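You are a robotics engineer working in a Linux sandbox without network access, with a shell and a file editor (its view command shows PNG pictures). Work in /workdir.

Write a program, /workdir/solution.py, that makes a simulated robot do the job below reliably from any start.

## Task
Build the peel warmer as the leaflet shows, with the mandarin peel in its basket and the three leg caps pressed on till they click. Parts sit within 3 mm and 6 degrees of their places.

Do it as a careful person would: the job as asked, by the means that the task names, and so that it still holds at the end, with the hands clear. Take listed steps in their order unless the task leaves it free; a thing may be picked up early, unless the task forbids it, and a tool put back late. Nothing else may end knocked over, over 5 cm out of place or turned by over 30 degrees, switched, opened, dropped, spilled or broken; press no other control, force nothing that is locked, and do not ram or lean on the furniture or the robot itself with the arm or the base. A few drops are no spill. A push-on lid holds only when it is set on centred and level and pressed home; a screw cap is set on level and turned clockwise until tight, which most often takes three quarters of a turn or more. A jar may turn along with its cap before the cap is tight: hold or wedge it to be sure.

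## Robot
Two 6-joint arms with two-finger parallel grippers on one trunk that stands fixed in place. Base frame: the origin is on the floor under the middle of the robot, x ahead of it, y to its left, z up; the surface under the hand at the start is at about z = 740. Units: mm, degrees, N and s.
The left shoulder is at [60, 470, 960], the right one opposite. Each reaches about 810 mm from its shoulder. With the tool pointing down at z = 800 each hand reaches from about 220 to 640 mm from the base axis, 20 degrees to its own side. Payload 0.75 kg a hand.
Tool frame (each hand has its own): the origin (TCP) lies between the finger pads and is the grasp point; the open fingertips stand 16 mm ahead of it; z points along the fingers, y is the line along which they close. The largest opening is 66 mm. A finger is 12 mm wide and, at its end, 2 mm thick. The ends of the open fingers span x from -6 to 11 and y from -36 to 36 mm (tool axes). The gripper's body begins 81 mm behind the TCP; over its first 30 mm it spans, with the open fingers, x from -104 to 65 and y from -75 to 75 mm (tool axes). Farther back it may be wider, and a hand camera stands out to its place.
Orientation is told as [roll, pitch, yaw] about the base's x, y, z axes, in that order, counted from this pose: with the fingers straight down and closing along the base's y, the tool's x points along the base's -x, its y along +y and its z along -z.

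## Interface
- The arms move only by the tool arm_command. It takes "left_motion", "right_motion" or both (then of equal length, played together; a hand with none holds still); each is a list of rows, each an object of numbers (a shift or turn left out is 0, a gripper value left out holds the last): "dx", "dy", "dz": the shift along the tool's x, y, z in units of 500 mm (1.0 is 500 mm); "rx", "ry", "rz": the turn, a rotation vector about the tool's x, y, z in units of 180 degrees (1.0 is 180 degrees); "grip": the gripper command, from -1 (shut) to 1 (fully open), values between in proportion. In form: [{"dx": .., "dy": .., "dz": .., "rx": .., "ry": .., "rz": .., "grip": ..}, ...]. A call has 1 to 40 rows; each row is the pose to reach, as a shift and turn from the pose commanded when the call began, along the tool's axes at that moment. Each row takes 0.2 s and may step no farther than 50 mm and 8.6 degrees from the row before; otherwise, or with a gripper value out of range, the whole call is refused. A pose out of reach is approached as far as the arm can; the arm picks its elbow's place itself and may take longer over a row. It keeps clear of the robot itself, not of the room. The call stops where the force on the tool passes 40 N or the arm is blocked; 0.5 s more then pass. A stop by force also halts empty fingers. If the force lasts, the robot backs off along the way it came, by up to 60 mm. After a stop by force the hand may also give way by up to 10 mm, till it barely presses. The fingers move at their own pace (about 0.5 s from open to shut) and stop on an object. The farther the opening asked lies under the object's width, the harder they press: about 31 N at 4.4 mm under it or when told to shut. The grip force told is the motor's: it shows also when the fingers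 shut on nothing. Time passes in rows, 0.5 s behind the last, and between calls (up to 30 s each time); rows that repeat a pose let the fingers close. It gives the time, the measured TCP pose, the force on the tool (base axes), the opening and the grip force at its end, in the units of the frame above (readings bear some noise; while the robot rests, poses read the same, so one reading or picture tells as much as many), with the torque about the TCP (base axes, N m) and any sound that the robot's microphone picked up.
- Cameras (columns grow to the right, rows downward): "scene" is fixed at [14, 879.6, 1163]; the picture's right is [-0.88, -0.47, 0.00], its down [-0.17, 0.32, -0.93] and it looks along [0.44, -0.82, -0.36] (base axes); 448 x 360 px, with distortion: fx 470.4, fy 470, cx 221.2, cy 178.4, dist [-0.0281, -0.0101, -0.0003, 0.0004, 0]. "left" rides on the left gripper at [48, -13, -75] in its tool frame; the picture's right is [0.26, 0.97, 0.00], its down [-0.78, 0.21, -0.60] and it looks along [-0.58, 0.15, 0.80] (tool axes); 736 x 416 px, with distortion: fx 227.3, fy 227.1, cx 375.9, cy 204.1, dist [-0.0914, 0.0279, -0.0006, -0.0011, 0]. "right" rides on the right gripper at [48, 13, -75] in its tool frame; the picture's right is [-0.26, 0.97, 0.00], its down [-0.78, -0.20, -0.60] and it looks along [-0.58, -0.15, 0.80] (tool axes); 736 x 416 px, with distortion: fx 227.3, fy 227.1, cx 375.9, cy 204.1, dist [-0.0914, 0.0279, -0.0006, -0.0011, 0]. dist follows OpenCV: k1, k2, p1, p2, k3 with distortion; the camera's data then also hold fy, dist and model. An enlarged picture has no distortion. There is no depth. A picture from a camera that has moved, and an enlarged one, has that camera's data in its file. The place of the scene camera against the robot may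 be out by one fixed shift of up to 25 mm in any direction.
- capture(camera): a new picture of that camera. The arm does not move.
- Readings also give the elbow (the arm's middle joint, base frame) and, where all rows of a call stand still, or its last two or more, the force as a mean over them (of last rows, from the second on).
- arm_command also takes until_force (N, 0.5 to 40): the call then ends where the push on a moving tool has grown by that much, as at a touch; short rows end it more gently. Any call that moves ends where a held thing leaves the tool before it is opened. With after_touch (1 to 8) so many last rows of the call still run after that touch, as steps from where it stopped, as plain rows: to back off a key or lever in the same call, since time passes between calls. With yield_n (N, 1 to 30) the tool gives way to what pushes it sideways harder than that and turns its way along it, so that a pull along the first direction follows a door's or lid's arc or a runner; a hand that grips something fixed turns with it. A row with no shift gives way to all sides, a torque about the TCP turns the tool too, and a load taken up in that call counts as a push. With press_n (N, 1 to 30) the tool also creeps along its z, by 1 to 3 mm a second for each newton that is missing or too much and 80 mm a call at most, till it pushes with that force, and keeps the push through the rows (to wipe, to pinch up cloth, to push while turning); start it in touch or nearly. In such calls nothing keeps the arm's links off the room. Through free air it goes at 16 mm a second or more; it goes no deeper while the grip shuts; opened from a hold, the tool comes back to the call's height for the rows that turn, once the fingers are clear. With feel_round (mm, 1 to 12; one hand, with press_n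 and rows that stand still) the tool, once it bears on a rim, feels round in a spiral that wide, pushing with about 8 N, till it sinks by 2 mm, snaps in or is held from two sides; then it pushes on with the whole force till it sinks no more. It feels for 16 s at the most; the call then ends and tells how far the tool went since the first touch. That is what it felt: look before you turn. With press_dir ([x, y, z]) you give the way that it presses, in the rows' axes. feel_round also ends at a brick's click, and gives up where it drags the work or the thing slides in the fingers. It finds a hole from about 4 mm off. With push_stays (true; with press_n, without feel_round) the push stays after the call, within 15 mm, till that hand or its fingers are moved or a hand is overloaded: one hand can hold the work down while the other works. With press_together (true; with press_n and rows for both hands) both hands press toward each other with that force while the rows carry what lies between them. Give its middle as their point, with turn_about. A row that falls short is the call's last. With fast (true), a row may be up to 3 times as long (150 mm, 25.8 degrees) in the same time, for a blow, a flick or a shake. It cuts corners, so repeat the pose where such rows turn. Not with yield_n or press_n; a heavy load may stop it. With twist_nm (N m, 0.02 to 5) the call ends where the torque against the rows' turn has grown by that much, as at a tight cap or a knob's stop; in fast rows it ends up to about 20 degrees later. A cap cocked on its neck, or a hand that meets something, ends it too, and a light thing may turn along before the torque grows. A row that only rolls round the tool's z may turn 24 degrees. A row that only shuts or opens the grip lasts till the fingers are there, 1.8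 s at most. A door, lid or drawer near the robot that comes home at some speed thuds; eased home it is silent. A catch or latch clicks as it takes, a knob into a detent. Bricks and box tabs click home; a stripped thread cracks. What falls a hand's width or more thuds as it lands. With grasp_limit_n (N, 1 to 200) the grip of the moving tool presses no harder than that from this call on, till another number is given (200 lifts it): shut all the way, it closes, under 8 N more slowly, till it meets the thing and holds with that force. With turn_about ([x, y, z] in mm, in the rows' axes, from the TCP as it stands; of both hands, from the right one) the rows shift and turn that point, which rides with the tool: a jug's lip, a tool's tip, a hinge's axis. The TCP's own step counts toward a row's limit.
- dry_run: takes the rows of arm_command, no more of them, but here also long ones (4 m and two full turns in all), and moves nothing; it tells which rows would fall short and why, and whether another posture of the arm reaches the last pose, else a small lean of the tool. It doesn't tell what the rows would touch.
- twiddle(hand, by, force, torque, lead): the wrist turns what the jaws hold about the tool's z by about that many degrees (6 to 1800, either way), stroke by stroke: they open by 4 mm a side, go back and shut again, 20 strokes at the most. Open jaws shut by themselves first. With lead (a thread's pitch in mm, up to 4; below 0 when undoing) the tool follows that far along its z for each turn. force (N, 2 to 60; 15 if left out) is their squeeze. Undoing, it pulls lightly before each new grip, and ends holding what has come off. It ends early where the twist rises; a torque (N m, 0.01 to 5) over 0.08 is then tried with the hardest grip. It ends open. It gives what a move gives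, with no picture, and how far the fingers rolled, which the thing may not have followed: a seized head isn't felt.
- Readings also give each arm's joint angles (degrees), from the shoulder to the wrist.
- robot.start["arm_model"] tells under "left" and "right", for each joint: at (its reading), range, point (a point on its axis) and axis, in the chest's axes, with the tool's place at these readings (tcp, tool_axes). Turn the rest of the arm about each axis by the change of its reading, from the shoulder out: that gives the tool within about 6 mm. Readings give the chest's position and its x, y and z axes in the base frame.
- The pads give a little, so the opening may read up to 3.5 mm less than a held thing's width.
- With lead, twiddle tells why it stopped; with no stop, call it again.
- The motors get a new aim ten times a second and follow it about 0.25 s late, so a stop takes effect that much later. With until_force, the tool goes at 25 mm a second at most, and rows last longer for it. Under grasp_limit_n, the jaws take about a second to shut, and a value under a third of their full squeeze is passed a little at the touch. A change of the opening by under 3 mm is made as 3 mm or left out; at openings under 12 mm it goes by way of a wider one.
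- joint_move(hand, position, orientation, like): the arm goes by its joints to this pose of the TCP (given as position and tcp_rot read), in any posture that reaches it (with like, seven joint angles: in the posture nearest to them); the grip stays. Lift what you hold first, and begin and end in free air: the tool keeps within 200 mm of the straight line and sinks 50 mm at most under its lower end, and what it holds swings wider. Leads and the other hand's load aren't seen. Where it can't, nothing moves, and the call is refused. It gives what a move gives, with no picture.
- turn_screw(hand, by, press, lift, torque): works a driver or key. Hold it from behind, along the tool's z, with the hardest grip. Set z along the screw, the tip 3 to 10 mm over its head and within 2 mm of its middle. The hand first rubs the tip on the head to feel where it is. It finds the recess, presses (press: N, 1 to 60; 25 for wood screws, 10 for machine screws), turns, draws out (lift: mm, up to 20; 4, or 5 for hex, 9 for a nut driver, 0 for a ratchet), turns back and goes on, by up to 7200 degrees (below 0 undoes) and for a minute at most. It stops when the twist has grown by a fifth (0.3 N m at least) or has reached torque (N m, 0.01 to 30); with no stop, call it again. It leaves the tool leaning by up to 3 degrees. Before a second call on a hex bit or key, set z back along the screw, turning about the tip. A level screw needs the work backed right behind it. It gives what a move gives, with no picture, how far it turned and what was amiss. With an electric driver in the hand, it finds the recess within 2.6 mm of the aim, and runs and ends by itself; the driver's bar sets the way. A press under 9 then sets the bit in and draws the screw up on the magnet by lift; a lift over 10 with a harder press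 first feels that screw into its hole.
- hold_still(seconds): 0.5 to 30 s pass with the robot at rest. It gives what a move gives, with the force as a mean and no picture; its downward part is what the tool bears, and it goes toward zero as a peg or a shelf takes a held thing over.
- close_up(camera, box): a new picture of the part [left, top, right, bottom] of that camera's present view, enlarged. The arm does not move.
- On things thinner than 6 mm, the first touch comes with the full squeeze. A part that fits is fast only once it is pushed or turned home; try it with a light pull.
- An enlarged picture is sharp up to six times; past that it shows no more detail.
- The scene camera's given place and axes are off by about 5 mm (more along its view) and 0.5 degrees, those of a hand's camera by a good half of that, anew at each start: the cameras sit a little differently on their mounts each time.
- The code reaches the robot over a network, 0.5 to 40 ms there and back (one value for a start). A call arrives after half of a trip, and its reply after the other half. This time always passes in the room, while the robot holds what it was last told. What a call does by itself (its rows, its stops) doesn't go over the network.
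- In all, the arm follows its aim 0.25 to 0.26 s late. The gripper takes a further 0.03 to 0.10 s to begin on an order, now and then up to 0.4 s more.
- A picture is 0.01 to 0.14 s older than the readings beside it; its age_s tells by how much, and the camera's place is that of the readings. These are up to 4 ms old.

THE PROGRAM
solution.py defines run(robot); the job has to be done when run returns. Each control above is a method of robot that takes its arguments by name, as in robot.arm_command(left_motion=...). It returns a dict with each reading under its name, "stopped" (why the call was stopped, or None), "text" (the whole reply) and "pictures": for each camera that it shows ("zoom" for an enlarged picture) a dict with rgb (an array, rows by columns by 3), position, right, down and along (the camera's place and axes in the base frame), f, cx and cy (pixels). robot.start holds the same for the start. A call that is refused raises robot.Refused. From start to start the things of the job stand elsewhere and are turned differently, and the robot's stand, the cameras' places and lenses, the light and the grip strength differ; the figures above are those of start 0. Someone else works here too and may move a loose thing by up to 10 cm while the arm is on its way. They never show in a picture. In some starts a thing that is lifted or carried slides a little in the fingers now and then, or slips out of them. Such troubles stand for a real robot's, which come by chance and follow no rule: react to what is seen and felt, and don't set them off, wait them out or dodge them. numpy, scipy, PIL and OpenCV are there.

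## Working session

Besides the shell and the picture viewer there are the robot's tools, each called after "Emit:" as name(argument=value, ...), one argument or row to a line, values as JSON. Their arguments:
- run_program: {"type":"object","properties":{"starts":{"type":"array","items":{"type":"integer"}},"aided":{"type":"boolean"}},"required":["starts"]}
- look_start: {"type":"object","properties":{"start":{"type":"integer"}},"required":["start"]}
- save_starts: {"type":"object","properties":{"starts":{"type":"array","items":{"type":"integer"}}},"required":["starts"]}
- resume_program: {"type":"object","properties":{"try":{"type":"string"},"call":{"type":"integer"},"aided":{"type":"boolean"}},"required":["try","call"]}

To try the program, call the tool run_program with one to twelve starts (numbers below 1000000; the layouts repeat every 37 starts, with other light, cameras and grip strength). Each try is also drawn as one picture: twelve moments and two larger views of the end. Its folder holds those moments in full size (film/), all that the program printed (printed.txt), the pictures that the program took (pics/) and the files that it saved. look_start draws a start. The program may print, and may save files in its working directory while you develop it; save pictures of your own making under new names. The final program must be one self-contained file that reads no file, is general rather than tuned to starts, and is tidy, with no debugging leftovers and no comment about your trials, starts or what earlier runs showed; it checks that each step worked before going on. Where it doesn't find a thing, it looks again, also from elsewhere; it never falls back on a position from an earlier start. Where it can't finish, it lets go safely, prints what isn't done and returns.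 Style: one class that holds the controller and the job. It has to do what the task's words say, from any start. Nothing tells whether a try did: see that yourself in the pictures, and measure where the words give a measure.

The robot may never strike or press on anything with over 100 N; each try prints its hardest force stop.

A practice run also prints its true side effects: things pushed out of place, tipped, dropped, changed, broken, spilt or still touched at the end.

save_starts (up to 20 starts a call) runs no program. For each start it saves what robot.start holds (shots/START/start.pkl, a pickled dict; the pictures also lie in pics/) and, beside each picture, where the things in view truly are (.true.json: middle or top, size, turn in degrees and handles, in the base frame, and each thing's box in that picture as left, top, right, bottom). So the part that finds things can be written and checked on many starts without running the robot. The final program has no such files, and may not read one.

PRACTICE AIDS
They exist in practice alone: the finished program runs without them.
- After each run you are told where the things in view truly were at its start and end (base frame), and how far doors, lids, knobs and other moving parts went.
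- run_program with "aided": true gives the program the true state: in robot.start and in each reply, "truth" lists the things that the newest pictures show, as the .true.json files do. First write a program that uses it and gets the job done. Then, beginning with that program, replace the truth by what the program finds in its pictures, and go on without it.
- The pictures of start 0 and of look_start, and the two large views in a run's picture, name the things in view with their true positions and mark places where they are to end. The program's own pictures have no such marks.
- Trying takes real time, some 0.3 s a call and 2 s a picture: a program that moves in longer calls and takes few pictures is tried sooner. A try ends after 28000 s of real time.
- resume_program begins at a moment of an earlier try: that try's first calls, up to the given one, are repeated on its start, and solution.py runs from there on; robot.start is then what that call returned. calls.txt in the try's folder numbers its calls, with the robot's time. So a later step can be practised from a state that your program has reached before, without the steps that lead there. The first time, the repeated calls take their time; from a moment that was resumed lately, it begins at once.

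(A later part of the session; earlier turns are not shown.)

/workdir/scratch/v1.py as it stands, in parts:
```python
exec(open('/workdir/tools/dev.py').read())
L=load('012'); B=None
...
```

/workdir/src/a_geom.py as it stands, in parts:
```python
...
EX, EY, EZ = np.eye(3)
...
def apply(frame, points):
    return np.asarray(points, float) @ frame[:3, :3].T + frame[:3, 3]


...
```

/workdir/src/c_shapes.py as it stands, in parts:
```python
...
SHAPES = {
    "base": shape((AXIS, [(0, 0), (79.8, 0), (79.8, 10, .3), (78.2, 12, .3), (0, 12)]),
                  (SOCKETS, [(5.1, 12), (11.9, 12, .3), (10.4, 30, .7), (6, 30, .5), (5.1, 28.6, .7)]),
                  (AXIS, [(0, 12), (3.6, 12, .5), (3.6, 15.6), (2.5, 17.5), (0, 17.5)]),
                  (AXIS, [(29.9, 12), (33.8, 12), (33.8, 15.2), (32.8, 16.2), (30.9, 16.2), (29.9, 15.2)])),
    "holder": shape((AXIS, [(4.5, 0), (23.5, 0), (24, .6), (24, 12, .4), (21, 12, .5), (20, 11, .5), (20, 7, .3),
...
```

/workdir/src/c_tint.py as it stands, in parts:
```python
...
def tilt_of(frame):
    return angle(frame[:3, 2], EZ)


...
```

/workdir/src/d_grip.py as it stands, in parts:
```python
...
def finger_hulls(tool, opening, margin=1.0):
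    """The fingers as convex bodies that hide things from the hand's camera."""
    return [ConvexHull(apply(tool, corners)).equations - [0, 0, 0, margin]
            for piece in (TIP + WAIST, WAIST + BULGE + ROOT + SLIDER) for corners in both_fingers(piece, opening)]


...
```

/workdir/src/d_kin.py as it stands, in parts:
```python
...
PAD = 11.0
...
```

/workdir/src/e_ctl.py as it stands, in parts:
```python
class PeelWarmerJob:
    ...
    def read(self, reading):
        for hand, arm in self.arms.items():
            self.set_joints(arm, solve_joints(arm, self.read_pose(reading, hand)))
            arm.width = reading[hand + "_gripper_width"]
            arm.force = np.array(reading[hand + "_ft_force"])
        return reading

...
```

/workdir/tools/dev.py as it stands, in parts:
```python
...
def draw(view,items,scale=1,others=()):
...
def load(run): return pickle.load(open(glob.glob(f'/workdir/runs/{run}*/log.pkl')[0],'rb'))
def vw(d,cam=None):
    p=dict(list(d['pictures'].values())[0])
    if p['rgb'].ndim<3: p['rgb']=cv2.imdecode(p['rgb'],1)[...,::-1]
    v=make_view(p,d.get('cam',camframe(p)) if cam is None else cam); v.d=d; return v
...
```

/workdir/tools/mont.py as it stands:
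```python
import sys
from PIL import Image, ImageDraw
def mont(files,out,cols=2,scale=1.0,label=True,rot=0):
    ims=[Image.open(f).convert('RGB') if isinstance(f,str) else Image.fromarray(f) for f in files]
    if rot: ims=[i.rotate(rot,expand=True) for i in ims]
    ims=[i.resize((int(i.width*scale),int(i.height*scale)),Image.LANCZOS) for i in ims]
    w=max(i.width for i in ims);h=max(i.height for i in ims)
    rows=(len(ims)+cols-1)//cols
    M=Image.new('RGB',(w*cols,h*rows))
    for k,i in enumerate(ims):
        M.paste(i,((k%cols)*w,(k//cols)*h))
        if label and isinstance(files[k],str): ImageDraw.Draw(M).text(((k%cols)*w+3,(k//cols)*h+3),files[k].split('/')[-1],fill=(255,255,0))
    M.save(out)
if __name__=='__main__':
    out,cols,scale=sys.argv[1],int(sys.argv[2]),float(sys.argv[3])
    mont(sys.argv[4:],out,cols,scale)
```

```bash
cd /workdir && cat src/f_look.py src/f_plan.py
```

```text
    # ---- Looking

    def photo(self, arm, point=None, radius=None):
        """A view from a hand's camera, enlarged around a point if one is given."""
        if point is None:
            picture = self.robot.capture(camera=arm.hand)["pictures"][arm.hand]
        else:
            box = zoom_box(self.robot.start["pictures"][arm.hand], camera_at(arm, arm.q, arm.trim), point, radius)
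            picture = self.robot.close_up(camera=arm.hand, box=box)["pictures"]["zoom"]
        q = solve_joints(arm, self.picture_pose(picture) @ inverse(arm.mount))
        view = make_view(picture, camera_at(arm, q, arm.trim), finger_hulls(tool_at(arm, q), arm.width))
        view.q = q
        self.set_joints(arm, q)
        return view

    def adjust(self):
        """Fit both arms' joint offsets, sag and camera mounts, and the table's height, to all sightings of the base."""
        spread = np.r_[np.tile(TRIM_SPREAD, 2), 5.0, 1e3, 1e3, 1e3]
        prior = np.r_[np.zeros(32), 740.0, self.base.frame[:2, 3], heading(self.base.frame)]

        def misfit(x):
            trims, base = dict(left=x[:16], right=x[16:32]), pose([x[33], x[34], x[32]], about_z(x[35]))
            errors = []
            for arm, q, seen in self.sightings:
                frame = camera_at(arm, q, trims[arm.hand]) @ seen
                errors.append(twist_to(nearest_third(base, frame), frame) / SIGHTING_SPREAD)
            errors = np.ravel(errors)
            return np.r_[errors / (1 + (errors / 3) ** 2) ** 0.25, (x - prior) / spread]

        start = np.r_[self.arms["left"].trim, self.arms["right"].trim, self.table, prior[33:]]
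        fit = least_squares(misfit, start, x_scale=np.minimum(spread, 5), max_nfev=15)
        self.arms["left"].trim, self.arms["right"].trim, self.table = fit.x[:16], fit.x[16:32], fit.x[32]
        self.base.frame = pose([fit.x[33], fit.x[34], self.table], about_z(fit.x[35]))
        return fit.fun[:-36].reshape(-1, 6)

    def find_fingers(self, arm):
        """Measure where the camera sits against its own fingers."""
        view = self.photo(arm, apply(tool_at(arm, arm.q), 5 * EZ), 32)
        view.frame, view.fingers = arm.eye, ()
        wire = finger_wire(arm.opening, arm.eye[:3, 3])
        trials = search(view, wire, [pose(depth * EZ) for depth in (-5, 0, 5)], 13, keep=3)
        fit = max((refine([view], wire, trial, (5, 0.5), blur=WIDE_BLUR) for trial in trials), key=lambda f: f.found)
        if fit.found > 0.55:
            arm.eye = inverse(fit.frame) @ arm.eye
        return fit.found > 0.55

    def others(self, thing):
        return [other for other in self.things if other is not thing]

    def close_look(self, arm, thing, margin=12):
        """A view enlarged around a thing. The ragged peel is best fitted in a coarse one."""
        size = np.hypot(thing.solid.radius, thing.solid.height / 2)
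        return self.photo(arm, middle_of(thing), size * (3 if thing.kind == "peel" else 1) + margin)

    def track(self, arm, thing, slack=(3, 3), reach=12):
        """Measure the pose of a thing that is about where it is thought to be. Tells whether it was there."""
        view, others = self.close_look(arm, thing), self.others(thing)
        fit = refine([view], thing.solid, thing.frame, slack, others, (14,) + WIDE_BLUR)
        if fit.found < 1.4 * FOUND:
            trials = [thing.frame]
            if thing is arm.held:
                tool = tool_at(arm, arm.q) @ pose(PAD * EZ)
                trials = [tool @ pose(rotation=about_y(a)) @ inverse(tool) @ thing.frame for a in np.arange(-6, 7) * 0.1]
            for trial in search(view, thing.solid, trials, reach, others, keep=3):
                fit = max(fit, refine([view], thing.solid, trial, slack, others, WIDE_BLUR), key=lambda f: f.found)
        if fit.found < FOUND or fit.count < 20:
            return False
        thing.frame = fit.frame
        if thing is arm.held:
            thing.grip = inverse(tool_at(arm, arm.q)) @ fit.frame
        if thing is self.base:
            self.move_base(fit.frame)
        return True

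    def move_base(self, frame):
        self.base.frame = frame
        for thing in self.parts:
            if thing.home is not None:
                thing.frame = frame @ thing.home

    # ---- Finding things

    def overview(self, arm):
        """A wide view with its materials, the table's part of it, and the places on the table that it shows well."""
        view = self.photo(arm)
        places = GRID[::2, ::2].reshape(-1, 3) + self.table * EZ
        wood = wood_colour(view, places)
        arm.wood = arm.wood if wood is None else wood
        if arm.wood is None:
            raise RuntimeError("the table is not in view")
        view.materials = material_maps(view, arm.wood)
        view.floor = view.materials["wood"] + view.materials["board"]
        view.table = table_mask(view.floor)
        pixels, seen = in_the_clear(view, places)
        near = np.linalg.norm(places - view.frame[:3, 3], axis=1) < 1.45 * (view.frame[2, 3] - self.table) + 30
        view.places = places[seen & near][sample(view.table, pixels[seen & near][None])[0] > 0.5]
        return view

    def map_ground(self, view):
        """Note where a view shows bare table, where boards, and where the foot of the leaflet."""
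        pixels, seen = in_the_clear(view, GRID + self.table * EZ)
        seen &= np.linalg.norm(GRID + self.table * EZ - view.frame[:3, 3], axis=2) < 1.5 * (view.frame[2, 3] - self.table)
        board = sample(view.materials["board"], project(view, GRID + (self.table + BOARD) * EZ)[0]) > 0.5
        wood = sample(view.materials["wood"], pixels) > 0.5
        self.ground[seen] = np.where(board, BOARD, np.where(wood, 0, np.nan))[seen]
        white = np.uint8(seen & (sample(view.materials["white"] * view.table, pixels) > 0.5))
        white[GRID[..., 0] < self.base.frame[0, 3] + self.base.solid.radius] = 0
        count, labels, stats, _ = cv2.connectedComponentsWithStats(cv2.morphologyEx(white, cv2.MORPH_OPEN, np.ones((3, 3))))
        for label in 1 + np.flatnonzero((stats[1:, 4] * CELL ** 2 > 4000) & (stats[1:, 2] * CELL > 110)):
            paper = GRID[labels == label]
            foot = paper[paper[:, 0] < paper[:, 0].min() + 30]
            x, right, left = self.leaflet or (np.inf, np.inf, -np.inf)
            if foot[:, 0].min() < x + 30 and abs(np.median(foot[:, 1]) - self.base.frame[1, 3]) < 250:
                self.leaflet = min(x, foot[:, 0].min()), min(right, foot[:, 1].min()), max(left, foot[:, 1].max())

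    def candidates(self, view, thing):
        """The likeliest places for the middle of a missing part, by its colour and size."""
        chances, free = sum(view.materials[name] for name in thing.materials), view.floor.copy()
        for other in self.things:
            covered = silhouette(view, other)
            free[covered] = 1
            if other.kind == "stand" or thing.fallen and other.kind in ("base", "ring"):
                continue
            chances[covered] = 0
        lying = attitudes(thing.kind, True)[2][0][:9] if thing.kind == "leg" and thing.fallen else []
        found = []
        for rotation in [np.eye(3)] + lying:
            places = view.places + EZ * (BOARD / 2 + max(abs(rotation[2, 2]) * thing.solid.height / 2, 8))
            places = places[sample(cv2.blur(chances, (15, 15)), project(view, places)[0][None])[0] > 0.02 * (thing.kind != "ring") - 1e-6]
            for _ in range(3 if len(places) else 0):
                if not _:
                    scores = likeness(view, chances, free, thing.solid, rotation, places)
                found.append((scores.max(), places[scores.argmax()]))
                scores[np.linalg.norm(places - found[-1][1], axis=1) < thing.solid.radius + 25] = 0
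        found.sort(key=lambda candidate: -candidate[0])
        return [place for score, place in found[:3] if score > 0.1]

    def identify(self, arm, view, thing, middle):
        """Look closely at a place, and take the part to be there if its outline and its colour fit."""
        size = np.hypot(thing.solid.radius, thing.solid.height / 2)
        close = self.photo(arm, middle, size * (3 if thing.kind == "peel" else 1) + 20)
        fit = recognise(close, thing.kind, middle, 10 + 0.3 * size, self.others(thing), thing.fallen)
        if fit is None or fit.found < FOUND:
            return False
        lowest = apply(fit.frame, thing.solid.hull)[:, 2].min() - self.table
        share = self.colour_share(view, thing, fit.frame)[0]
        if not -12 < lowest < (150 if thing.fallen else 30) or share < 0.15:
            return False
        thing.frame, thing.share = fit.frame, share
        if thing.kind == "leg" and tilt_of(fit.frame) < 10 and not thing.fallen:
            self.stands = [stand for stand in self.stands if np.linalg.norm((stand.frame - fit.frame)[:2, 3]) > 30]
            self.stands.append(Record(kind="stand", solid=SHAPES["stand"], frame=pose([*fit.frame[:2, 3], self.table + BOARD])))
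        return True

    @staticmethod
    def colour_share(view, thing, frame):
        chances = sum(view.materials[name] for name in thing.materials)
        return np.ravel(coverage(view, chances, apply(frame, thing.solid.skin)[None]))

    def survey(self, arm, point, distances=(360, 400), turn_by=0, slope=0.35):
        """Look over the table round a point: map the ground, notice what has gone, and find what is missing."""
        if arm.opening:
            self.set_fingers(arm, 0)
        wanted = about_z(bearing(arm, point) + turn_by) @ unit([slope, 0, -1])
        self.go_look(arm, self.viewpoints(arm, point, distances), lambda o: o.strain + angle(o.sight, wanted) / 5)
        view = self.overview(arm)
        self.map_ground(view)
        loose = [thing for thing in self.parts[1:] if thing.home is None]
        for thing in loose:
            if thing.frame is not None and np.linalg.norm(thing.frame[:2, 3] - point[:2]) < 200:
                share, seen = self.colour_share(view, thing, thing.frame)
                if seen == 1 and share < 0.4 * thing.share and not self.identify(arm, view, thing, middle_of(thing)):
                    self.lose(thing)
        tried = set()
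        for thing in sorted(loose, key=lambda thing: -thing.solid.radius):
            if thing.frame is None and thing.kind not in tried:
                if not any(self.identify(arm, view, thing, place) for place in self.candidates(view, thing)):
                    tried.add(thing.kind)
        return view

    def lose(self, thing):
        thing.last, thing.frame = middle_of(thing), None

    def find(self, wanted):
        """Survey the table, first where the parts were last seen, until all of them are found."""
        spots = [(*thing.last[:2], turn_by) for thing in wanted if thing.last is not None for turn_by in (0, 50)]
        for row in SURVEY_SPOTS:
            spots += [(x, side * y, side * turn_by) for side in (1, -1) for x, y, turn_by in row]
        for x, y, turn_by in spots:
            if all(thing.frame is not None for thing in wanted):
                break
            point = np.array([x, y, self.table])
            self.survey(self.arm_for(point), point, turn_by=turn_by)
        return all(thing.frame is not None for thing in wanted)

    def find_base(self, arm):
        """Look for the base before the arm's errors are known. Gives the view and the fit."""
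        for x, y in ((490, 0), (400, 0), (580, 0), (490, 150), (490, -150)):
            point = np.array([x, y, self.table])
            self.go_look(arm, self.viewpoints(arm, point, (380,)), lambda o: o.strain + 5 * o.sight[2])
            self.base.frame = None
            for place in self.candidates(self.overview(arm), self.base):
                view = self.photo(arm, place, 130)
                fit = recognise(view, "base", place, 30, depths=(0.92, 0.96, 1, 1.04, 1.08))
                if fit is not None and fit.found > 0.45:
                    return view, fit
        raise RuntimeError("the base is not to be seen")

    def calibrate(self, arm):
        """Sight the base from all round, to learn where the arm truly is. Tells whether the sightings agree."""
        view, fit = self.find_base(arm)
        self.base.frame, visited = pose([*fit.frame[:2, 3], self.table], about_z(heading(fit.frame))), []
        while True:
            visited.append(view.q)
            if fit is not None and fit.found > 0.45:
                self.sightings.append((arm, view.q, inverse(view.frame) @ fit.frame))
                errors = self.adjust()
            if len(visited) == 7:
                return sum(seen is arm for seen, *_ in self.sightings) >= 5 and np.abs(errors).max() < 4
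            middle, lowest = middle_of(self.base), self.table + (210 if len(visited) < 2 else 150)
            options = self.viewpoints(arm, middle, (230, 280, 340), range(-40, 41, 20), range(10, 51, 10), (-50, 0, 50))
            self.go_look(arm, [o for o in options if o.tool[2, 3] > lowest and o.strain < 2.5], lambda o: o.strain - min(
                np.linalg.norm(np.degrees(o.q - q) * [2, 2, 1, 1, 1, 0.4]) for q in visited) / 10)
            view = self.photo(arm, middle, 110)
            eye = view.frame[:3, 3]
            trials = search(view, self.base.solid, [shifted(self.base.frame, (middle - eye) * k) for k in (-0.03, 0, 0.03)], 30)
            fit = max((refine([view], self.base.solid, trial, (20, 10), blur=WIDE_BLUR) for trial in trials),
                      key=lambda f: f.found, default=None)

    def get_ready(self):
        for arm in self.arms.values():
            self.take_aim(arm)
        for arm in self.arms.values():
            self.park(arm)
        for arm in self.arms.values():
            self.set_fingers(arm, 40)
            for x, y in ((400, 470), (400, 600), (330, 0)):
                point = np.array([x, y * np.sign(arm.shoulder[1]), self.table])
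                self.go_look(arm, self.viewpoints(arm, point, (380,)), lambda o: o.strain + 5 * o.sight[2])
                if self.find_fingers(arm):
                    break
            else:
                raise RuntimeError("the fingers are not to be seen")
            self.set_fingers(arm, 0)
        for _ in range(3):
            self.sightings = []
            if all(self.calibrate(arm) for arm in self.arms.values()):
                return
        raise RuntimeError("the sightings of the base do not agree")

    # ---- Paths

    def ground_at(self, points):
        """The ground's height over the table; where it has not been seen, a board is assumed."""
        cells = np.round((points[:, :2] - GRID[0, 0, :2]) / CELL).astype(int)
        cells = np.clip(cells, 0, np.array(self.ground.shape) - 1)
        return np.nan_to_num(self.ground[cells[:, 0], cells[:, 1]], nan=BOARD)

    def gaps(self, tool, opening, held=None, skip=()):
        """The distances, up to 30 mm, from the hand and what it holds to the ground and to each thing."""
        points = np.concatenate([*both_fingers(FINGER, opening), BODY])
        if held is not None:
            points = np.r_[points, np.c_[apply(held.grip, held.solid.hull), np.zeros(len(held.solid.hull))]]
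        points, margins = apply(tool, points[:, :3]), points[:, 3]
        height = points[:, 2] - self.table
        gaps = [30.0, (height - self.ground_at(points) - margins).min()]
        if self.leaflet is not None:
            foot, right, left = self.leaflet
            beside = np.maximum(right - points[:, 1], points[:, 1] - left)
            gaps.append((np.maximum(foot + 0.55 * height - points[:, 0], beside) - margins).min())
        for thing in self.things:
            if thing is held or any(thing is other for other in skip):
                continue
            local, solid = apply(inverse(thing.frame), points), thing.solid
            rough = np.max([np.hypot(local[:, 0], local[:, 1]) - solid.radius, local[:, 2] - solid.height, -local[:, 2]], 0)
            near = rough - margins < 30
            if near.any():
                gaps.append((distance_to(solid, thing.frame, points[near]) - margins[near]).min())
        return np.minimum(gaps, 30)

    def clearance(self, arm, tool):
        return self.gaps(tool, max(arm.opening, arm.width), arm.held).min()

    def effort(self, arm, tool, opening, rise=0.0, skip=()):
        """How awkward and how crowded it is to bring the open fingers to a pose and away again."""
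        postures = [joints_for(arm, way) for way in (tool, backed(tool, 60), shifted(tool, rise * EZ))]
        cost = max(strain(q) for q in postures)
        if cost > 10 or np.abs(postures[0] - postures[1]).max() > 0.9:
            return np.inf
        gaps = self.gaps(tool, opening, skip=skip)
        if gaps.min() < 0.3 or min(self.gaps(backed(tool, d), opening, skip=skip).min() for d in (12, 30, 55)) < 1:
            return np.inf
        return cost + (8 / (gaps + 1) - 0.25).sum()

    def raised(self, arm, q, height):
        """The posture with the tool at least this high, drawn in toward the shoulder as far as that needs."""
        tool = tool_at(arm, q)
        if tool[2, 3] >= height:
            return q
        tool[2, 3] = height
        inward = unit((arm.shoulder - tool[:3, 3] + 200 * tool[:3, 2]) * [1, 1, 0])
        for distance in range(0, 200, 10):
            lifted = joints_for(arm, shifted(tool, distance * inward))
            if lifted[2] > min(q[2], np.radians(25)):
                break
        return np.clip(lifted, JOINT_LOW, JOINT_HIGH)

    def route(self, arm, goal):
        """Joint waypoints to a posture: up, across and down, as low as leaves room."""
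        def room(q):
            return self.clearance(arm, tool_at(arm, q))

        def least(a, b):
            count = int(np.abs(b - a).max() / np.radians(3)) + 2
            return min(room(a + (b - a) * k / count) for k in range(1, count))

        wanted, best = min(20, room(arm.q) + 12, room(goal) + 12), (-np.inf, None)
        for height in (0, *self.table + np.arange(60, 380, 30)):
            up, over = self.raised(arm, arm.q, height), self.raised(arm, goal, height)
            if height and up is arm.q and over is goal:
                continue
            gap = least(up, over)
            path = [q for q in (up, over) if q is not arm.q and q is not goal] + [goal]
            if gap >= wanted:
                return path
            best = max(best, (gap, path), key=lambda option: option[0])
        return best[1]

    def travel(self, arm, tool, rest=3):
        for other in self.arms.values():
            if other is not arm:
                self.park(other)
        self.drive(arm, self.route(arm, joints_for(arm, tool)), 30 if arm.held else 45, rest)

    def slide(self, arm, tool, pace=15.0, rest=1):
        """Move the fingers along a straight line to a pose."""
        start = tool_at(arm, arm.q)
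        twist = twist_to(start, tool)
        count = int(np.linalg.norm(twist[:3]) / 20) + 1
        self.drive(arm, [joints_for(arm, nudged(start, twist * k / count)) for k in range(1, count + 1)], pace, rest)

    def park(self, arm):
        if not arm.parked:
            rest = pose([arm.shoulder[0] + 230, arm.shoulder[1], self.table + 300], TOOL_DOWN)
            self.drive(arm, self.route(arm, joints_for(arm, rest)), rest=0)
            arm.parked = True

    def viewpoints(self, arm, point, distances, turns=range(-90, 91, 15), leans=range(-10, 51, 10), spins=(0,)):
        """Reachable poses from which the hand's camera sees a point clear of the fingers."""
        ray = arm.eye[:3, :3] @ unit([0, -0.5, 1])
        for distance, yaw, lean, spin in product(distances, turns, leans, spins):
            rotation = leaning(bearing(arm, point) + yaw, lean) @ about_z(spin)
            tool = pose(point - rotation @ (distance * ray + arm.eye[:3, 3]), rotation)
            q = joints_for(arm, tool)
            if strain(q) < 8:
                yield Record(tool=tool, q=q, sight=rotation @ ray, distance=distance, strain=strain(q))

    def go_look(self, arm, options, cost):
        """Go to the viewpoint of least cost that leaves the hand enough room."""
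        for option in sorted(options, key=cost):
            if self.clearance(arm, option.tool) >= 28:
                return self.travel(arm, option.tool)
        raise RuntimeError("no place to look from")

    def arm_for(self, point):
        return min(self.arms.values(), key=lambda arm: np.linalg.norm(arm.shoulder - point))
```

```bash
cd /workdir && cat src/g_act.py tools/hooks.py tools/dev.py tools/truth.py
```

```text
    # ---- Handling

    def seat(self, thing):
        """Where a part is to end, on the part that carries it as that was last seen."""
        place = SOCKETS[thing.place] if thing.kind in ("leg", "cap") else (0, 0)
        carrier = self.carrier(thing)
        if carrier is not self.base:
            place = (0, 0)
        level = thing.seat - carrier.seat
        return pose(apply(carrier.frame, [*place, level]), about_z(heading(self.base.frame)))

    def carrier(self, thing):
        if thing.mate == "base":
            return self.base
        return next(other for other in self.parts if other.kind == thing.mate and other.home is not None
                    and (thing.kind != "cap" or other.place == thing.place))

    def is_seated(self, thing):
        seat = self.seat(thing)
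        miss = middle_of(thing) - apply(seat, EZ * thing.solid.height / 2)
        if thing.kind == "peel":
            return np.hypot(*miss[:2]) < 22 and -6 < miss[2] < 11
        tilt = min(tilt_of(thing.frame), 180 - tilt_of(thing.frame)) if thing.kind == "chimney" else tilt_of(thing.frame)
        return np.hypot(*miss[:2]) < 2.8 and abs(miss[2]) < 2.5 and tilt < 4.5

    def picks(self, arm, thing):
        """The ways to take hold of a part where it lies, easiest first."""
        tilt, options = tilt_of(thing.frame), []
        if tilt > 5 and thing.kind != "ring":
            level = np.cross(EZ, thing.frame[:3, 2]) @ thing.frame[:3, :3]
            thing.frame = thing.frame @ pose(rotation=about_z(np.degrees(np.arctan2(-level[0], level[1]))))
        leans = range(-20, 51, 10) if tilt < 45 else range(-175, 176, 10)
        azimuths = (0, 180) if 45 < tilt < 135 else range(0, 360, 15)
        for lean, side, azimuth in product(leans, (1, -1) if thing.hold[0] else (0,), azimuths):
            hold = grasp(thing.kind, lean, side, azimuth, lying=tilt > 45)
            tool = thing.frame @ hold
            if tool[2, 2] < -0.6 and not (thing.kind == "ring" and abs((azimuth + 90 * side) % 120 - 60) > 20):
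                cost = self.effort(arm, tool, thing.width + 2 * thing.gap, rise=30)
                if cost < np.inf:
                    options.append(Record(hold=hold, lean=lean, side=side, azimuth=azimuth, cost=cost))
        return sorted(options, key=lambda option: option.cost)

    def placing(self, arm, thing, grip):
        """The easiest way to seat a part with some grip: its cost, and where the part is let go, from its seat."""
        seat, best = self.seat(thing), (np.inf, None)
        for drop in range(0, 31, 5) if thing.kind == "peel" else (0,):
            for spin in range(0, 360, 120 if thing.kind == "ring" else 12):
                end = pose(drop * EZ, about_z(spin))
                tool = seat @ end @ inverse(grip)
                cost = self.effort(arm, tool, thing.width + 7, thing.entry + 25, [thing]) + drop / 2
                best = min(best, (cost, end), key=lambda option: option[0])
        return best

    def plan(self, arm, thing):
        """The easiest hold that serves both to pick a part up and to seat it, or None."""
        placings, best = {}, (np.inf, None)
        for option in self.picks(arm, thing):
            if option.cost >= best[0]:
                break
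            key = (option.lean, option.side, option.azimuth % 120 if thing.kind == "ring" else 0)
            if key not in placings:
                usable = -20 <= option.lean <= (65 if thing.kind == "leg" else 50)
                placings[key] = self.placing(arm, thing, inverse(option.hold))[0] if usable else np.inf
            cost = option.cost + placings[key] + ((option.lean - 22) / 20) ** 2
            best = min(best, (cost, option.hold), key=lambda option: option[0])
        return best[1]

    def inspect(self, thing):
        """Find a part if need be, and measure it and its neighbours from near by. Gives the arm that did."""
        for turn_by in (0, 40, -40, 0):
            if thing.frame is None and not self.find([thing]):
                break
            middle = middle_of(thing)
            arm = self.arm_for(middle)
            view = self.survey(arm, middle, (220, 250, 300), turn_by, slope=0.55)
            if thing.frame is None:
                continue
            for other in self.others(thing):
                if other.kind != "stand" and np.linalg.norm(middle_of(other) - middle) < 130 + other.solid.radius:
                    self.glance(view, other)
            if self.identify(arm, view, thing, middle_of(thing)):
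                return arm
            if turn_by:
                self.lose(thing)
        raise RuntimeError("it is not to be seen")

    def glance(self, view, thing):
        """Correct the place of a loose thing by a wide view."""
        if thing.home is None and thing is not self.base:
            fit = refine([view], thing.solid, thing.frame, (3, 0.5), self.others(thing), (4, 3, 2, 1.3))
            if fit.found > 0.5 and fit.count > 15:
                thing.frame = fit.frame

    def grip_at(self, arm, thing, hold):
        """Bring the fingers round a thing, measuring it on the way, and shut them."""
        self.set_fingers(arm, thing.width + 2 * thing.gap)
        for back in (60, 25):
            (self.travel if back == 60 else self.slide)(arm, backed(thing.frame @ hold, back), rest=3)
            before = thing.frame
            if not self.track(arm, thing, (3, 1.5)) or np.linalg.norm((thing.frame - before)[:3, 3]) > 15:
                raise RuntimeError("it is not where it was")
        tool = thing.frame @ hold
        for back in (15, 7, 2):
            self.steer(arm, backed(tool, back))
        self.settle(arm, tool, within=(0.9, 0.7))
        self.set_fingers(arm, 0, thing.squeeze)
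        if not thing.width - 6 < arm.width < thing.width + 5:
            raise RuntimeError("the fingers did not close on it")

    def pick(self, arm, thing, hold):
        self.grip_at(arm, thing, hold)
        tool = tool_at(arm, arm.q)
        thing.grip, thing.home, arm.held = inverse(tool) @ thing.frame, None, thing
        if thing.kind == "leg":
            for height in (3, 7, 12, 17):
                self.steer(arm, shifted(tool, height * EZ), thing.grip[:3, 3])
        self.slide(arm, shifted(tool, 35 * EZ), rest=3)
        self.check_hold(arm)

    def check_hold(self, arm):
        """Measure how the held part lies in the fingers."""
        thing = arm.held
        if self.track(arm, thing, (2, 4)):
            pads = apply(thing.grip, np.zeros((1, 3)))
            if distance_to(thing.solid, thing.grip, np.array([PAD * EZ]))[0] < (thing.width / 2 + 3 if not thing.hold[0] else 5):
                return
        raise RuntimeError("it is not in the fingers")

    def lower(self, arm, tool, point, step=4.0):
        """Let a held part down to a pose, giving way sideways. Tells how far above that it has stuck."""
        strain_mm, miss = 0.0, apply(tool_at(arm, arm.q), point) - apply(tool, point)
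        while miss[2] > 0.7 and strain_mm < 9:
            wanted = np.r_[0.4 * miss[:2], max(miss[2] - step, 0)]
            short = self.steer(arm, shifted(tool, wanted), point)[0]
            strain_mm = max(0.0, strain_mm + short[2] - 0.3 * (miss[2] - wanted[2] - short[2]))
            strain_mm += 1.5 * (miss[2] - wanted[2] - short[2] < 0.2)
            miss = wanted + short
        return miss[2]

    def press(self, arm, point):
        """Push straight down, harder and harder, until it clicks."""
        start, free = tool_at(arm, arm.q), arm.force[2]
        for _ in range(9):
            here = tool_at(arm, arm.q)
            level = shifted(start, EZ * (apply(here, point) - apply(start, point))[2])
            reply = self.steer(arm, level, point, push=4.0)[1]
            if "click" in reply["text"]:
                return True
            if np.linalg.norm(arm.force) > 33:
                break
        return False

    def let_go(self, arm, opening):
        self.relax(arm)
        thing, arm.held = arm.held, None
        self.set_fingers(arm, opening)
        tool = tool_at(arm, arm.q)
        self.steer(arm, backed(tool, 5))
        self.slide(arm, backed(tool, 60), rest=3)
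        return thing

    def put_on(self, arm, thing):
        """Carry a held part to its seat, line it up by sight, set it in and let go."""
        end = None
        for height in (thing.entry + 25, thing.entry + 12, thing.entry + 4):
            if end is None:
                end = self.placing(arm, thing, thing.grip)[1]
                if end is None:
                    raise RuntimeError("it cannot be seated as it lies in the fingers")
                self.travel(arm, shifted(self.seat(thing) @ end, (height - end[2, 3]) * EZ) @ inverse(thing.grip))
            else:
                tool = shifted(self.seat(thing) @ end, (height - end[2, 3]) * EZ) @ inverse(thing.grip)
                self.steer(arm, tool, thing.grip[:3, 3], slack=3)
                self.settle(arm, tool, thing.grip[:3, 3], (1.0, 2.0))
            self.check_hold(arm)
            carrier = self.carrier(thing)
            seen = self.track(arm, self.base, (3, 0.5))
            if carrier is not self.base:
                seen = self.track(arm, carrier, (1.2, 0.4))
        tool, point = self.seat(thing) @ end @ inverse(thing.grip), thing.grip[:3, 3]
        self.settle(arm, shifted(tool, (thing.entry + 2 - end[2, 3]) * EZ), point, (0.45, 1.5))
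        left = self.lower(arm, tool, point)
        if thing.kind == "cap" and left < 8:
            thing.clicked = self.press(arm, point)
        self.let_go(arm, thing.width + 7)
        self.track(arm, self.base, (3, 0.5))
        return self.track(arm, thing, (2, 2)) and self.is_seated(thing)

    def recover(self, arm):
        """Get a hand clear after a setback."""
        if arm.held:
            self.lose(arm.held)
            arm.held = None
        self.set_fingers(arm, max(arm.opening, arm.width + 10))
        self.slide(arm, backed(tool_at(arm, arm.q), 60))
        self.take_aim(arm)

    def mount(self, thing):
        for attempt in range(3):
            arm = None
            try:
                arm = self.inspect(thing)
                hold = self.plan(arm, thing)
                if hold is None:
                    raise RuntimeError("no way to take it")
                self.pick(arm, thing, hold)
                if self.put_on(arm, thing):
                    thing.home = inverse(self.base.frame) @ thing.frame
                    return True
                print("not seated", thing.name)
                return False
            except RuntimeError as setback:
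                print(f"{thing.name}: {setback}")
                if arm:
                    self.recover(arm)
        return False

    def build(self):
        self.get_ready()
        point = self.base.frame[:3, 3] + 50 * EX
        self.survey(self.arm_for(point), point)
        self.find(self.parts)
        for kind in list(PARTS)[1:]:
            for _ in range(3 if kind in ("leg", "cap") else 1):
                loose = [thing for thing in self.parts if thing.kind == kind and thing.home is None]
                thing = min(loose, key=lambda t: np.inf if t.frame is None else t.frame[0, 3])
                if kind in ("leg", "cap"):
                    shoulder = self.arm_for(middle_of(thing)).shoulder
                    taken = [other.place for other in self.parts if other.kind == kind and other.home is not None]
                    thing.place = max(set(range(3)) - set(taken),
                                      key=lambda k: np.linalg.norm(apply(self.base.frame, [*SOCKETS[k], 0]) - shoulder))
                if not self.mount(thing):
                    return


import pickle, time, io
class Spy:
    """development only: logs every call"""
    def __init__(s,robot): s._r=robot; s.log=[]; s.start=robot.start; s.Refused=robot.Refused; s.tag=''; s.job=None; s.stack=[]
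    def __getattr__(s,n):
        f=getattr(s._r,n)
        def g(**k):
            r=f(**k)
            d={a:b for a,b in r.items() if a not in('text','pictures') and not a.startswith('chest')}
            d['pictures']={c:{a:(cv2.imencode('.jpg',b[...,::-1],[1,96,cv2.IMWRITE_JPEG_SAMPLING_FACTOR,cv2.IMWRITE_JPEG_SAMPLING_FACTOR_444])[1] if a=='rgb' else b) for a,b in p.items()} for c,p in r.get('pictures',{}).items()}
            d.update(call=n,args={a:b for a,b in k.items() if 'motion' not in a},tag=s.tag,stack=s.stack,text=r['text'] if 'click' in r['text'] or 'sound' in r['text'] or 'thud' in r['text'] else None); s.log.append(d); s.last=r
            return r
        return g
    def note(s,**k): s.log[-1].update(k)
    def save(s): pickle.dump(s.log,open('log.pkl','wb'))

def spy(robot):
    r=Spy(robot); SPY.append(r); j=PeelWarmerJob(r); photo,send=j.photo,j.send
    def ph(arm,*a,**k):
        v=photo(arm,*a,**k); r.note(h=arm.hand,cam=v.frame.copy(),tool=tool_at(arm,v.q),q=v.q,op=arm.width,table=j.table,
            things=[(t.kind,None if t.frame is None else t.frame.copy()) for t in j.things],held=arm.held and (arm.held.kind,arm.held.grip.copy())); return v
    def se(arm,*a,**k):
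        q0=arm.q; aim0=arm.aim; o=send(arm,*a,**k); r.note(h=arm.hand,aim=arm.aim,aims=[aim0]+list(a[0]),sendargs=(a[1:],k),q=arm.q,q0=q0,tool=tool_at(arm,arm.q),way=arm.way.copy()); return o
    j.photo,j.send=ph,se
    def wrap(name,note):
        f=getattr(j,name)
        def g(*a,**k):
            n=len(r.log); old=r.stack; r.stack=old+[name]
            try: o=f(*a,**k)
            finally: r.stack=old
            note(o,*a,**k); return o
        setattr(j,name,g)
    def tr(o,arm,thing,*a,**k): r.note(track=(thing.kind,o,thing.frame.copy(),None if thing.grip is None else thing.grip.copy(),LAST[0].found,LAST[0].count,thing is arm.held))
    def st(o,arm,tool,point=PAD*EZ,slack=1,push=0): r.note(steer=(o[0],apply(tool,point),push))
    wrap('track',tr); wrap('steer',st)
    for n in('inspect','pick','put_on','lower','press','let_go','settle','recover','survey','travel','slide','grip_at'): wrap(n,lambda *a,**k:0)
    m=j.mount
    def mo(thing): r.tag=thing.kind+str(thing.place if thing.place is not None else ''); return m(thing)
    j.mount=mo
    return r,j
_rec=recognise
def recognise(view,kind,middle,*a,**k):
    f=_rec(view,kind,middle,*a,**k); SPY[0].note(rec=(kind,middle,f and (f.frame,f.found,f.count))); return f
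SPY=[]

_ref=refine; LAST=[None]
def refine(*a,**k):
    LAST[0]=_ref(*a,**k); return LAST[0]
import sys,pickle,time,glob,os
sys.path.insert(0,'/workdir/tools')
from mont import mont
for f in ('a_geom','b_vis','c_shapes','c_tint','d_grip','d_kin'):
    if os.path.exists(f'/workdir/src/{f}.py'): exec(open(f'/workdir/src/{f}.py').read())
np.set_printoptions(precision=2,suppress=True,linewidth=200)
def camframe(p):
    return pose(p['position'],Rotation.from_matrix(np.array([p['right'],p['down'],p['along']]).T).as_matrix())
def draw(view,items,scale=1,others=()):
    im=cv2.resize(view.rgb,None,fx=scale,fy=scale,interpolation=cv2.INTER_CUBIC)
    for it in items:
        s,T=it[:2]; col=it[2] if len(it)>2 else (0,255,0)
        sc=view.f/np.linalg.norm(T[:3,3]-view.frame[:3,3])
        P,_,w=visible_edges(view,s,T,5/sc/scale,others)
        for (u,v),k in zip((project(view,apply(T,P))[0]+.5)*scale-.5,w):
            cv2.circle(im,(int(u*16),int(v*16)),10,col if k==1 else (255,255,0),-1,cv2.LINE_AA,4)
    return im
def hough(fits,places,rr,zz,step=0.1,nphi=72,power=1.0):
    R,Z=np.meshgrid(np.arange(*rr,step),np.arange(*zz,step)[::-1]); acc=np.zeros(R.shape); cnt=np.zeros(R.shape)+1e-9
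    for v,T in fits:
        gx,gy=(cv2.Sobel(v.tone,cv2.CV_32F,*d,scale=.25) for d in((1,0),(0,1)))
        G=np.dstack([(gx*gx).sum(2),(gx*gy).sum(2),(gy*gy).sum(2)])
        for ox,oy in places:
            for ph in np.linspace(0,2*np.pi,nphi,endpoint=False)+np.random.rand():
                o=np.array([np.cos(ph),np.sin(ph),0]); P=apply(T,R[...,None]*o+Z[...,None]*EZ+[ox,oy,0])
                px=project(v,P)[0]; t=T[:3,:3]@np.array([-o[1],o[0],0])
                a=unit(project(v,P[::10,::10].reshape(-1,3).mean(0)+.1*t)[0]-project(v,P[::10,::10].reshape(-1,3).mean(0))[0]); n=np.array([a[1],-a[0]])
                g=sample(G,px); s=g[...,0]*n[0]**2+2*g[...,1]*n[0]*n[1]+g[...,2]*n[1]**2; tot=g[...,0]+g[...,2]+1e-9
                m=inside(v,px); s=np.maximum(s,0); acc+=m*(s/tot)**3*np.minimum(np.sqrt(s),.25)**power; cnt+=m
    return acc/cnt,rr,zz,step
def hshow(H,zoom=2,prof=None):
    A,rr,zz,step=H; A=(A-A.min())/(np.percentile(A,99.9)-A.min()); im=cv2.applyColorMap((np.clip(A,0,1)**.8*255).astype(np.uint8),cv2.COLORMAP_INFERNO)[...,::-1]
    im=np.ascontiguousarray(cv2.resize(im,None,fx=zoom,fy=zoom)); k=zoom/step; X=lambda r:int((r-rr[0])*k+zoom/2); Y=lambda z:int((zz[1]-step-z)*k+zoom/2)
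    for r in range(int(np.ceil(rr[0])),int(rr[1])+1):
        cv2.line(im,(X(r),0),(X(r),8 if r%5 else 16),(255,255,255),1)
        if r%5==0: cv2.putText(im,str(r),(X(r)+2,26),0,.4,(255,255,255),1)
    for z in range(int(np.ceil(zz[0])),int(zz[1])+1):
        cv2.line(im,(0,Y(z)),(8 if z%5 else 16,Y(z)),(255,255,255),1)
        if z%5==0: cv2.putText(im,str(z),(18,Y(z)+4),0,.4,(255,255,255),1)
    if prof is not None: cv2.polylines(im,[np.array([(X(p[0]),Y(p[1])) for p in prof])],True,(0,255,0),1)
    return im
def hpeaks(H,n=8):
    from scipy.ndimage import maximum_filter
    A,rr,zz,step=H; m=(A==maximum_filter(A,int(.7/step)|1)); i,j=np.nonzero(m); o=np.argsort(-A[i,j])[:n]
    return [(round(rr[0]+j[k]*step,1),round(zz[1]-step-i[k]*step,1),int(100*A[i[k],j[k]]/A.max())) for k in o]
def fitgeom(make,x0,data,sig=None,iters=4,clear=False,others=lambda T:(),blur=(2,1.3,1)):
    """jointly refine outline numbers x and the poses in data=[(view,T)]"""
    x=np.array(x0,float); data=[list(d) for d in data]; n=len(x); sig=np.full(n,1.0) if sig is None else np.array(sig,float)
    from scipy.spatial import cKDTree
    for it in range(iters):
        S=make(x); H=np.diag(1/sig**2); g=(np.array(x0)-x)/sig**2; fs=[]
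        SS=[make(x+0.05*np.eye(n)[k]) for k in range(n)]
        for d in data:
            v=d[0]; r=refine([v],S,d[1],(10,10),others(d[1]),blur=blur); T=d[1]=r.frame; fs.append(r.found)
            sc=v.f/np.linalg.norm(T[:3,3]-v.frame[:3,3]); P,t,w=visible_edges(v,S,T,5/sc,others(T)); W=apply(T,P)
            px,nr=edge_normals(v,W,t@T[:3,:3].T); off,st=edge_peaks(v,px,nr,7); s=2.0 if it<iters/2 else 1.2
            m=st*np.exp(-.5*(off/s)**2); tot=m.sum(1); tr=w*tot/(tot+.25)/(4*s)**2; gap=(m*off).sum(1)/(tot+1e-9)
            A=twist_rows(v,W,T[:3,3],nr); B=np.zeros((len(P),n))
            P0,t0,_=outline(S,T,v.frame[:3,3],5/sc)
            for k in range(n):
                Pk,tk,_=outline(SS[k],T,v.frame[:3,3],5/sc); dd,j=cKDTree(Pk).query(P,k=1)
                Q=Pk[j]+tk[j]*((P-Pk[j])*tk[j]).sum(1)[:,None]
                rad=np.linalg.norm(Q-P,axis=1)
                e=((project(v,apply(T,Q))[0]-px)*nr).sum(1)/0.05
                B[:,k]=np.where((np.abs(e)<2.5*sc)&(rad<.6),e,0)
            AA=A.T@(A*tr[:,None])+np.diag([1e-2]*3+[10]*3); AB=A.T@(B*tr[:,None]); Ai=np.linalg.inv(AA)
            H+=B.T@(B*tr[:,None])-AB.T@Ai@AB; g+=B.T@(tr*gap)-AB.T@Ai@(A.T@(tr*gap))
        x+=np.clip(np.linalg.solve(H,g)*1.3,-.6,.6)
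    print('found',np.round(fs,2)); print('x',x); print('sd',np.sqrt(np.diag(np.linalg.inv(H))))
    return x,data

def load(run): return pickle.load(open(glob.glob(f'/workdir/runs/{run}*/log.pkl')[0],'rb'))
def vw(d,cam=None):
    p=dict(list(d['pictures'].values())[0])
    if p['rgb'].ndim<3: p['rgb']=cv2.imdecode(p['rgb'],1)[...,::-1]
    v=make_view(p,d.get('cam',camframe(p)) if cam is None else cam); v.d=d; return v
def line(im,v,P,col=(0,255,0),s=1):
    p=(project(v,np.array(P,float))[0]+.5)*s-.5
    cv2.polylines(im,[np.round(p*16).astype(np.int32)],False,col,1,cv2.LINE_AA,4)
def rect(v,T,U,V,ur,vr,px=4,grid=10,o=(0,0,0),gam=.6):
    """rectify onto plane through o spanned by U,V in frame T; V grows upward"""
    u,w=np.meshgrid(np.arange(*ur,1/px),np.arange(*vr,1/px)[::-1])
    P=apply(T,u[...,None]*U+w[...,None]*V+o); p=project(v,P)[0].astype(np.float32)
    im=cv2.remap(v.rgb,p[...,0],p[...,1],cv2.INTER_CUBIC); im=np.ascontiguousarray((255*(im/255)**gam).astype(np.uint8)); ov=im.copy()
    for a in range(int(np.ceil(ur[0]/grid))*grid,int(ur[1])+1,grid):
        x=int(round((a-ur[0])*px)); cv2.line(ov,(x,0),(x,9999),(255,0,0) if a==0 else (0,255,255),1)
    for a in range(int(np.ceil(vr[0]/grid))*grid,int(vr[1])+1,grid):
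        y=int(round((vr[1]-a)*px-1)); cv2.line(ov,(0,y),(9999,y),(255,0,0) if a==0 else (0,255,255),1)
    im=cv2.addWeighted(im,.7,ov,.3,0)
    for a in range(int(np.ceil(ur[0]/grid/2))*grid*2,int(ur[1])+1,grid*2): cv2.putText(im,str(a),(int((a-ur[0])*px)-8,10),0,.36,(255,255,0),1)
    for a in range(int(np.ceil(vr[0]/grid))*grid,int(vr[1])+1,grid): cv2.putText(im,str(a),(0,int((vr[1]-a)*px)+3),0,.36,(255,255,0),1)
    return im
def fitprof(expr,vals,data,clear=False,iters=5,sig=.7,**k):
    names=list(vals); make=lambda x:eval('shape('+expr+')',globals(),dict(zip(names,x)))
    import io,contextlib
    with contextlib.redirect_stdout(io.StringIO()) as f: x,data=fitgeom(make,list(vals.values()),data,sig=[sig]*len(names),iters=iters,clear=clear,**k)
    o=f.getvalue().split('\n'); print(o[0],' '.join(f'{n}={a:.2f}' for n,a in zip(names,x))); print('   ',o[2])
    print('    pose dev',np.array([twist_to(data[0][1],T)[:3] for v,T in data]).std(0),[round(angle(T[:3,2],EZ),1) for v,T in data],'z',np.mean([T[2,3] for v,T in data]).round(2))
    return make(x),data
import json,pickle
def truth(s):
    T=[];seen=set()
    for c in ['scene','left','right']:
        for t in json.load(open(f'/workdir/shots/{s}/pics/000_{c}.true.json'))['things']:
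            k=(t['name'],tuple(t['centre']))
            if k in seen: continue
            seen.add(k); T.append(t)
    return T
```

```bash
cd /workdir && ls runs/016_start9 runs/016_start9/film | head -40; cat runs/016_start9/printed.txt; cat runs/016_start22/printed.txt; ls pics | tail; cat tools/mont.py
```

```text
runs/016_start9:
calls.txt
film
film.png
log.pkl
pics
printed.txt
solution.py

runs/016_start9/film:
00_0s.png
01_18s.png
02_49s.png
03_73s.png
04_100s.png
05_126s.png
06_151s.png
07_189s.png
08_221s.png
09_261s.png
10_327s.png
11_375s.png
not seated leg
cpu 42.10916771
tealight holder: it cannot be seated as it lies in the fingers
tealight holder: stopped in row 7 (left hand): the held thing left the tool; the commanded pose is now the measured one
not seated leg
cpu 60.248534226
import sys
from PIL import Image, ImageDraw
def mont(files,out,cols=2,scale=1.0,label=True,rot=0):
    ims=[Image.open(f).convert('RGB') if isinstance(f,str) else Image.fromarray(f) for f in files]
    if rot: ims=[i.rotate(rot,expand=True) for i in ims]
    ims=[i.resize((int(i.width*scale),int(i.height*scale)),Image.LANCZOS) for i in ims]
    w=max(i.width for i in ims);h=max(i.height for i in ims)
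    rows=(len(ims)+cols-1)//cols
    M=Image.new('RGB',(w*cols,h*rows))
    for k,i in enumerate(ims):
        M.paste(i,((k%cols)*w,(k//cols)*h))
        if label and isinstance(files[k],str): ImageDraw.Draw(M).text(((k%cols)*w+3,(k//cols)*h+3),files[k].split('/')[-1],fill=(255,255,0))
    M.save(out)
if __name__=='__main__':
    out,cols,scale=sys.argv[1],int(sys.argv[2]),float(sys.argv[3])
    mont(sys.argv[4:],out,cols,scale)
```

View /workdir/runs/016_start22/film.png

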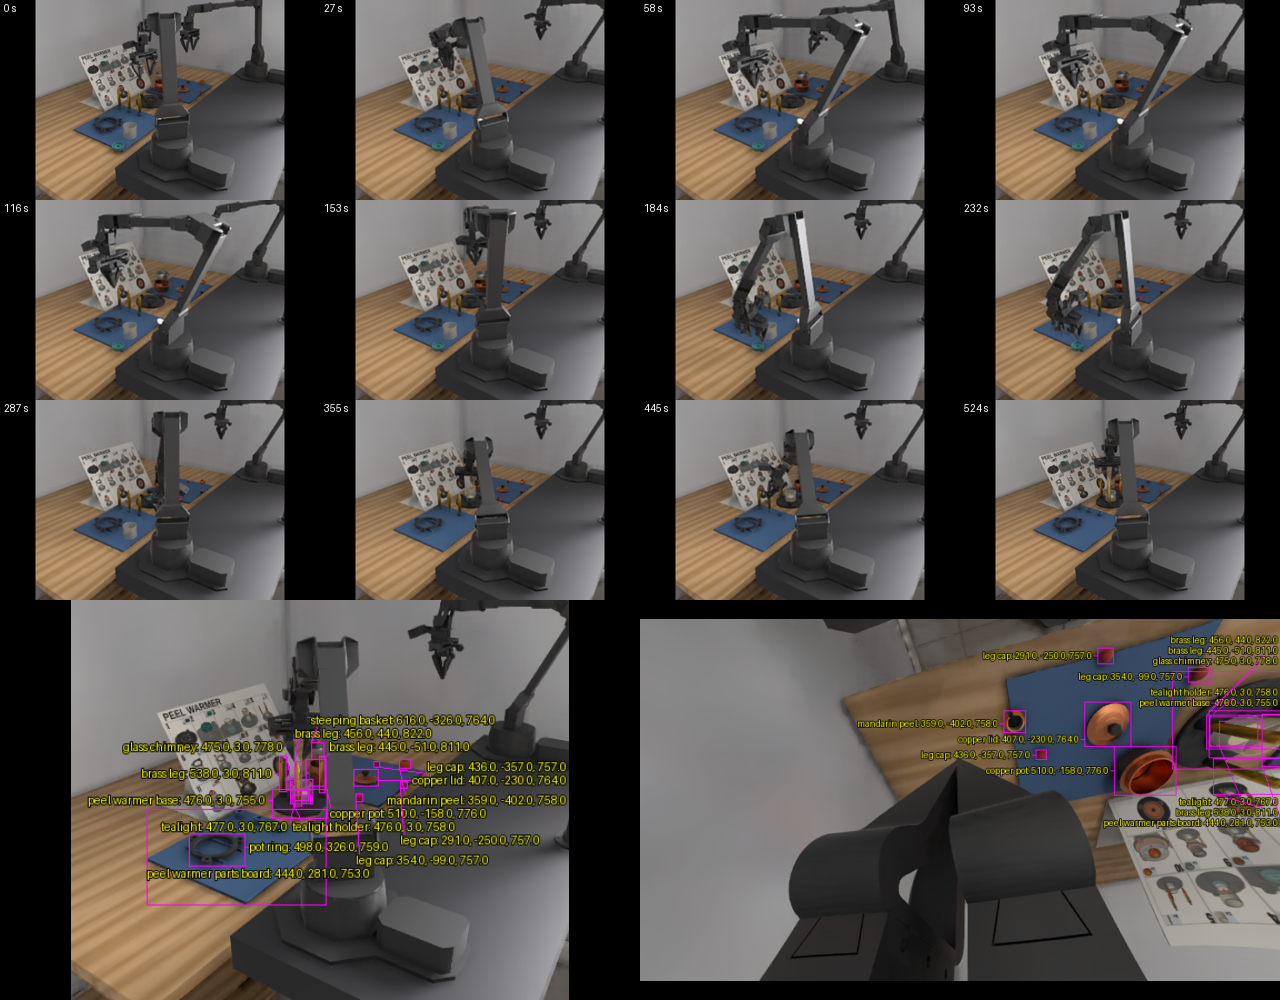

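```bash
cd /workdir && cat > tools/lg.py <<'E'
exec(open('/workdir/tools/dev.py').read())
def L(run): return pickle.load(open(glob.glob(f'/workdir/runs/{run}*/log.pkl')[0],'rb'))
def f1(a): return '['+' '.join(f'{x:.1f}' for x in np.ravel(a))+']'
def show(log,tag=None,lo=0,hi=10**9,only=None):
    for i,d in enumerate(log):
        if not lo<=i<=hi or (tag and not d['tag'].startswith(tag)): continue
        st='/'.join(d['stack'][-3:])
        if only and only not in '/'.join(d['stack']): continue
        s=f"{i} {d['time']:.0f} {d['call'][:5]} {st}"
        h=d.get('h')
        if 'steer' in d: s+=f" miss{f1(d['steer'][0])} tz{d['steer'][1][2]:.1f} F{f1(d[h+'_ft_force'])}"+(f" push{d['steer'][2]}" if d['steer'][2] else '')
        elif 'track' in d:
            k,ok,fr,gr,fo,co,he=d['track']; s+=f" {k} {ok} {f1(fr[:3,3])} ax{f1(np.degrees(fr[:2,2]))} f{fo:.2f} n{co:.0f}"+(f" grip{f1(gr[:3,3])} gax{f1(np.degrees(gr[:3,2]))}" if he else '')
        elif 'rec' in d:
            k,m,r=d['rec']; s+=f" rec {k} "+(f"{f1(r[0][:3,3])} tilt{tilt_of(r[0]):.0f} f{r[1]:.2f}" if r else 'None')
        elif 'aim' in d: s+=f" at{f1(apply(d['tool'],PAD*EZ))} w{d[h+'_gripper_width']:.1f} F{f1(d[h+'_ft_force'])}"
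        if d.get('stopped'): s+=' STOP '+d['stopped'][:60]
        if d.get('text'): s+=' SOUND '+' '.join(l for l in d['text'].split('\n') if 'click' in l or 'sound' in l or 'thud' in l)[:80]
        if d.get('say'): s+=' SAY '+str(d['say'])
        print(s)
def over(d,scale=1,all=False,gam=.7):
    v=vw(d); v.rgb=(255*(v.rgb/255)**gam).astype(np.uint8)
    if 'op' in d: v.fingers=finger_hulls(d['tool'],d['op'])
    items=[]
    if 'track' in d: items.append((SHAPES[d['track'][0]],d['track'][2]))
    if 'rec' in d and d['rec'][2]: items.append((SHAPES[d['rec'][0]],d['rec'][2][0]))
    if all or not items: items+=[(SHAPES[k],T,(255,0,255)) for k,T in d['things'] if T is not None]
    return draw(v,items,scale)
def pics(log,idx,out='scratch/o.png',cols=2,scale=1,all=False,gam=.7):
    ims=[]
    for i in idx:
        im=over(log[i],scale,all,gam); cv2.putText(im,str(i),(5,20),0,.6,(255,255,255),2); ims.append(im)
    mont(ims,'/workdir/'+out,cols)
E
python3 -c "
exec(open('tools/lg.py').read())
log=L('016_start22'); 
tags=[]
for d in log:
    if d['tag'] not in tags: tags.append(d['tag'])
print(tags)
show(log,tags[-1])
"
```

```text
['', 'holder', 'tealight', 'chimney', 'leg0', 'leg2', 'leg1']
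420 484 arm_c inspect/survey at[426.0 -26.6 885.7] w0.0 F[7.5 -10.3 -0.4]
421 486 arm_c inspect/survey/travel at[494.3 210.3 989.6] w0.0 F[10.0 -5.9 0.0]Traceback (most recent call last):
  File "<string>", line 8, in <module>
    show(log,tags[-1])
    ~~~~^^^^^^^^^^^^^^
  File "<string>", line 9, in show
KeyError: 'time'
```

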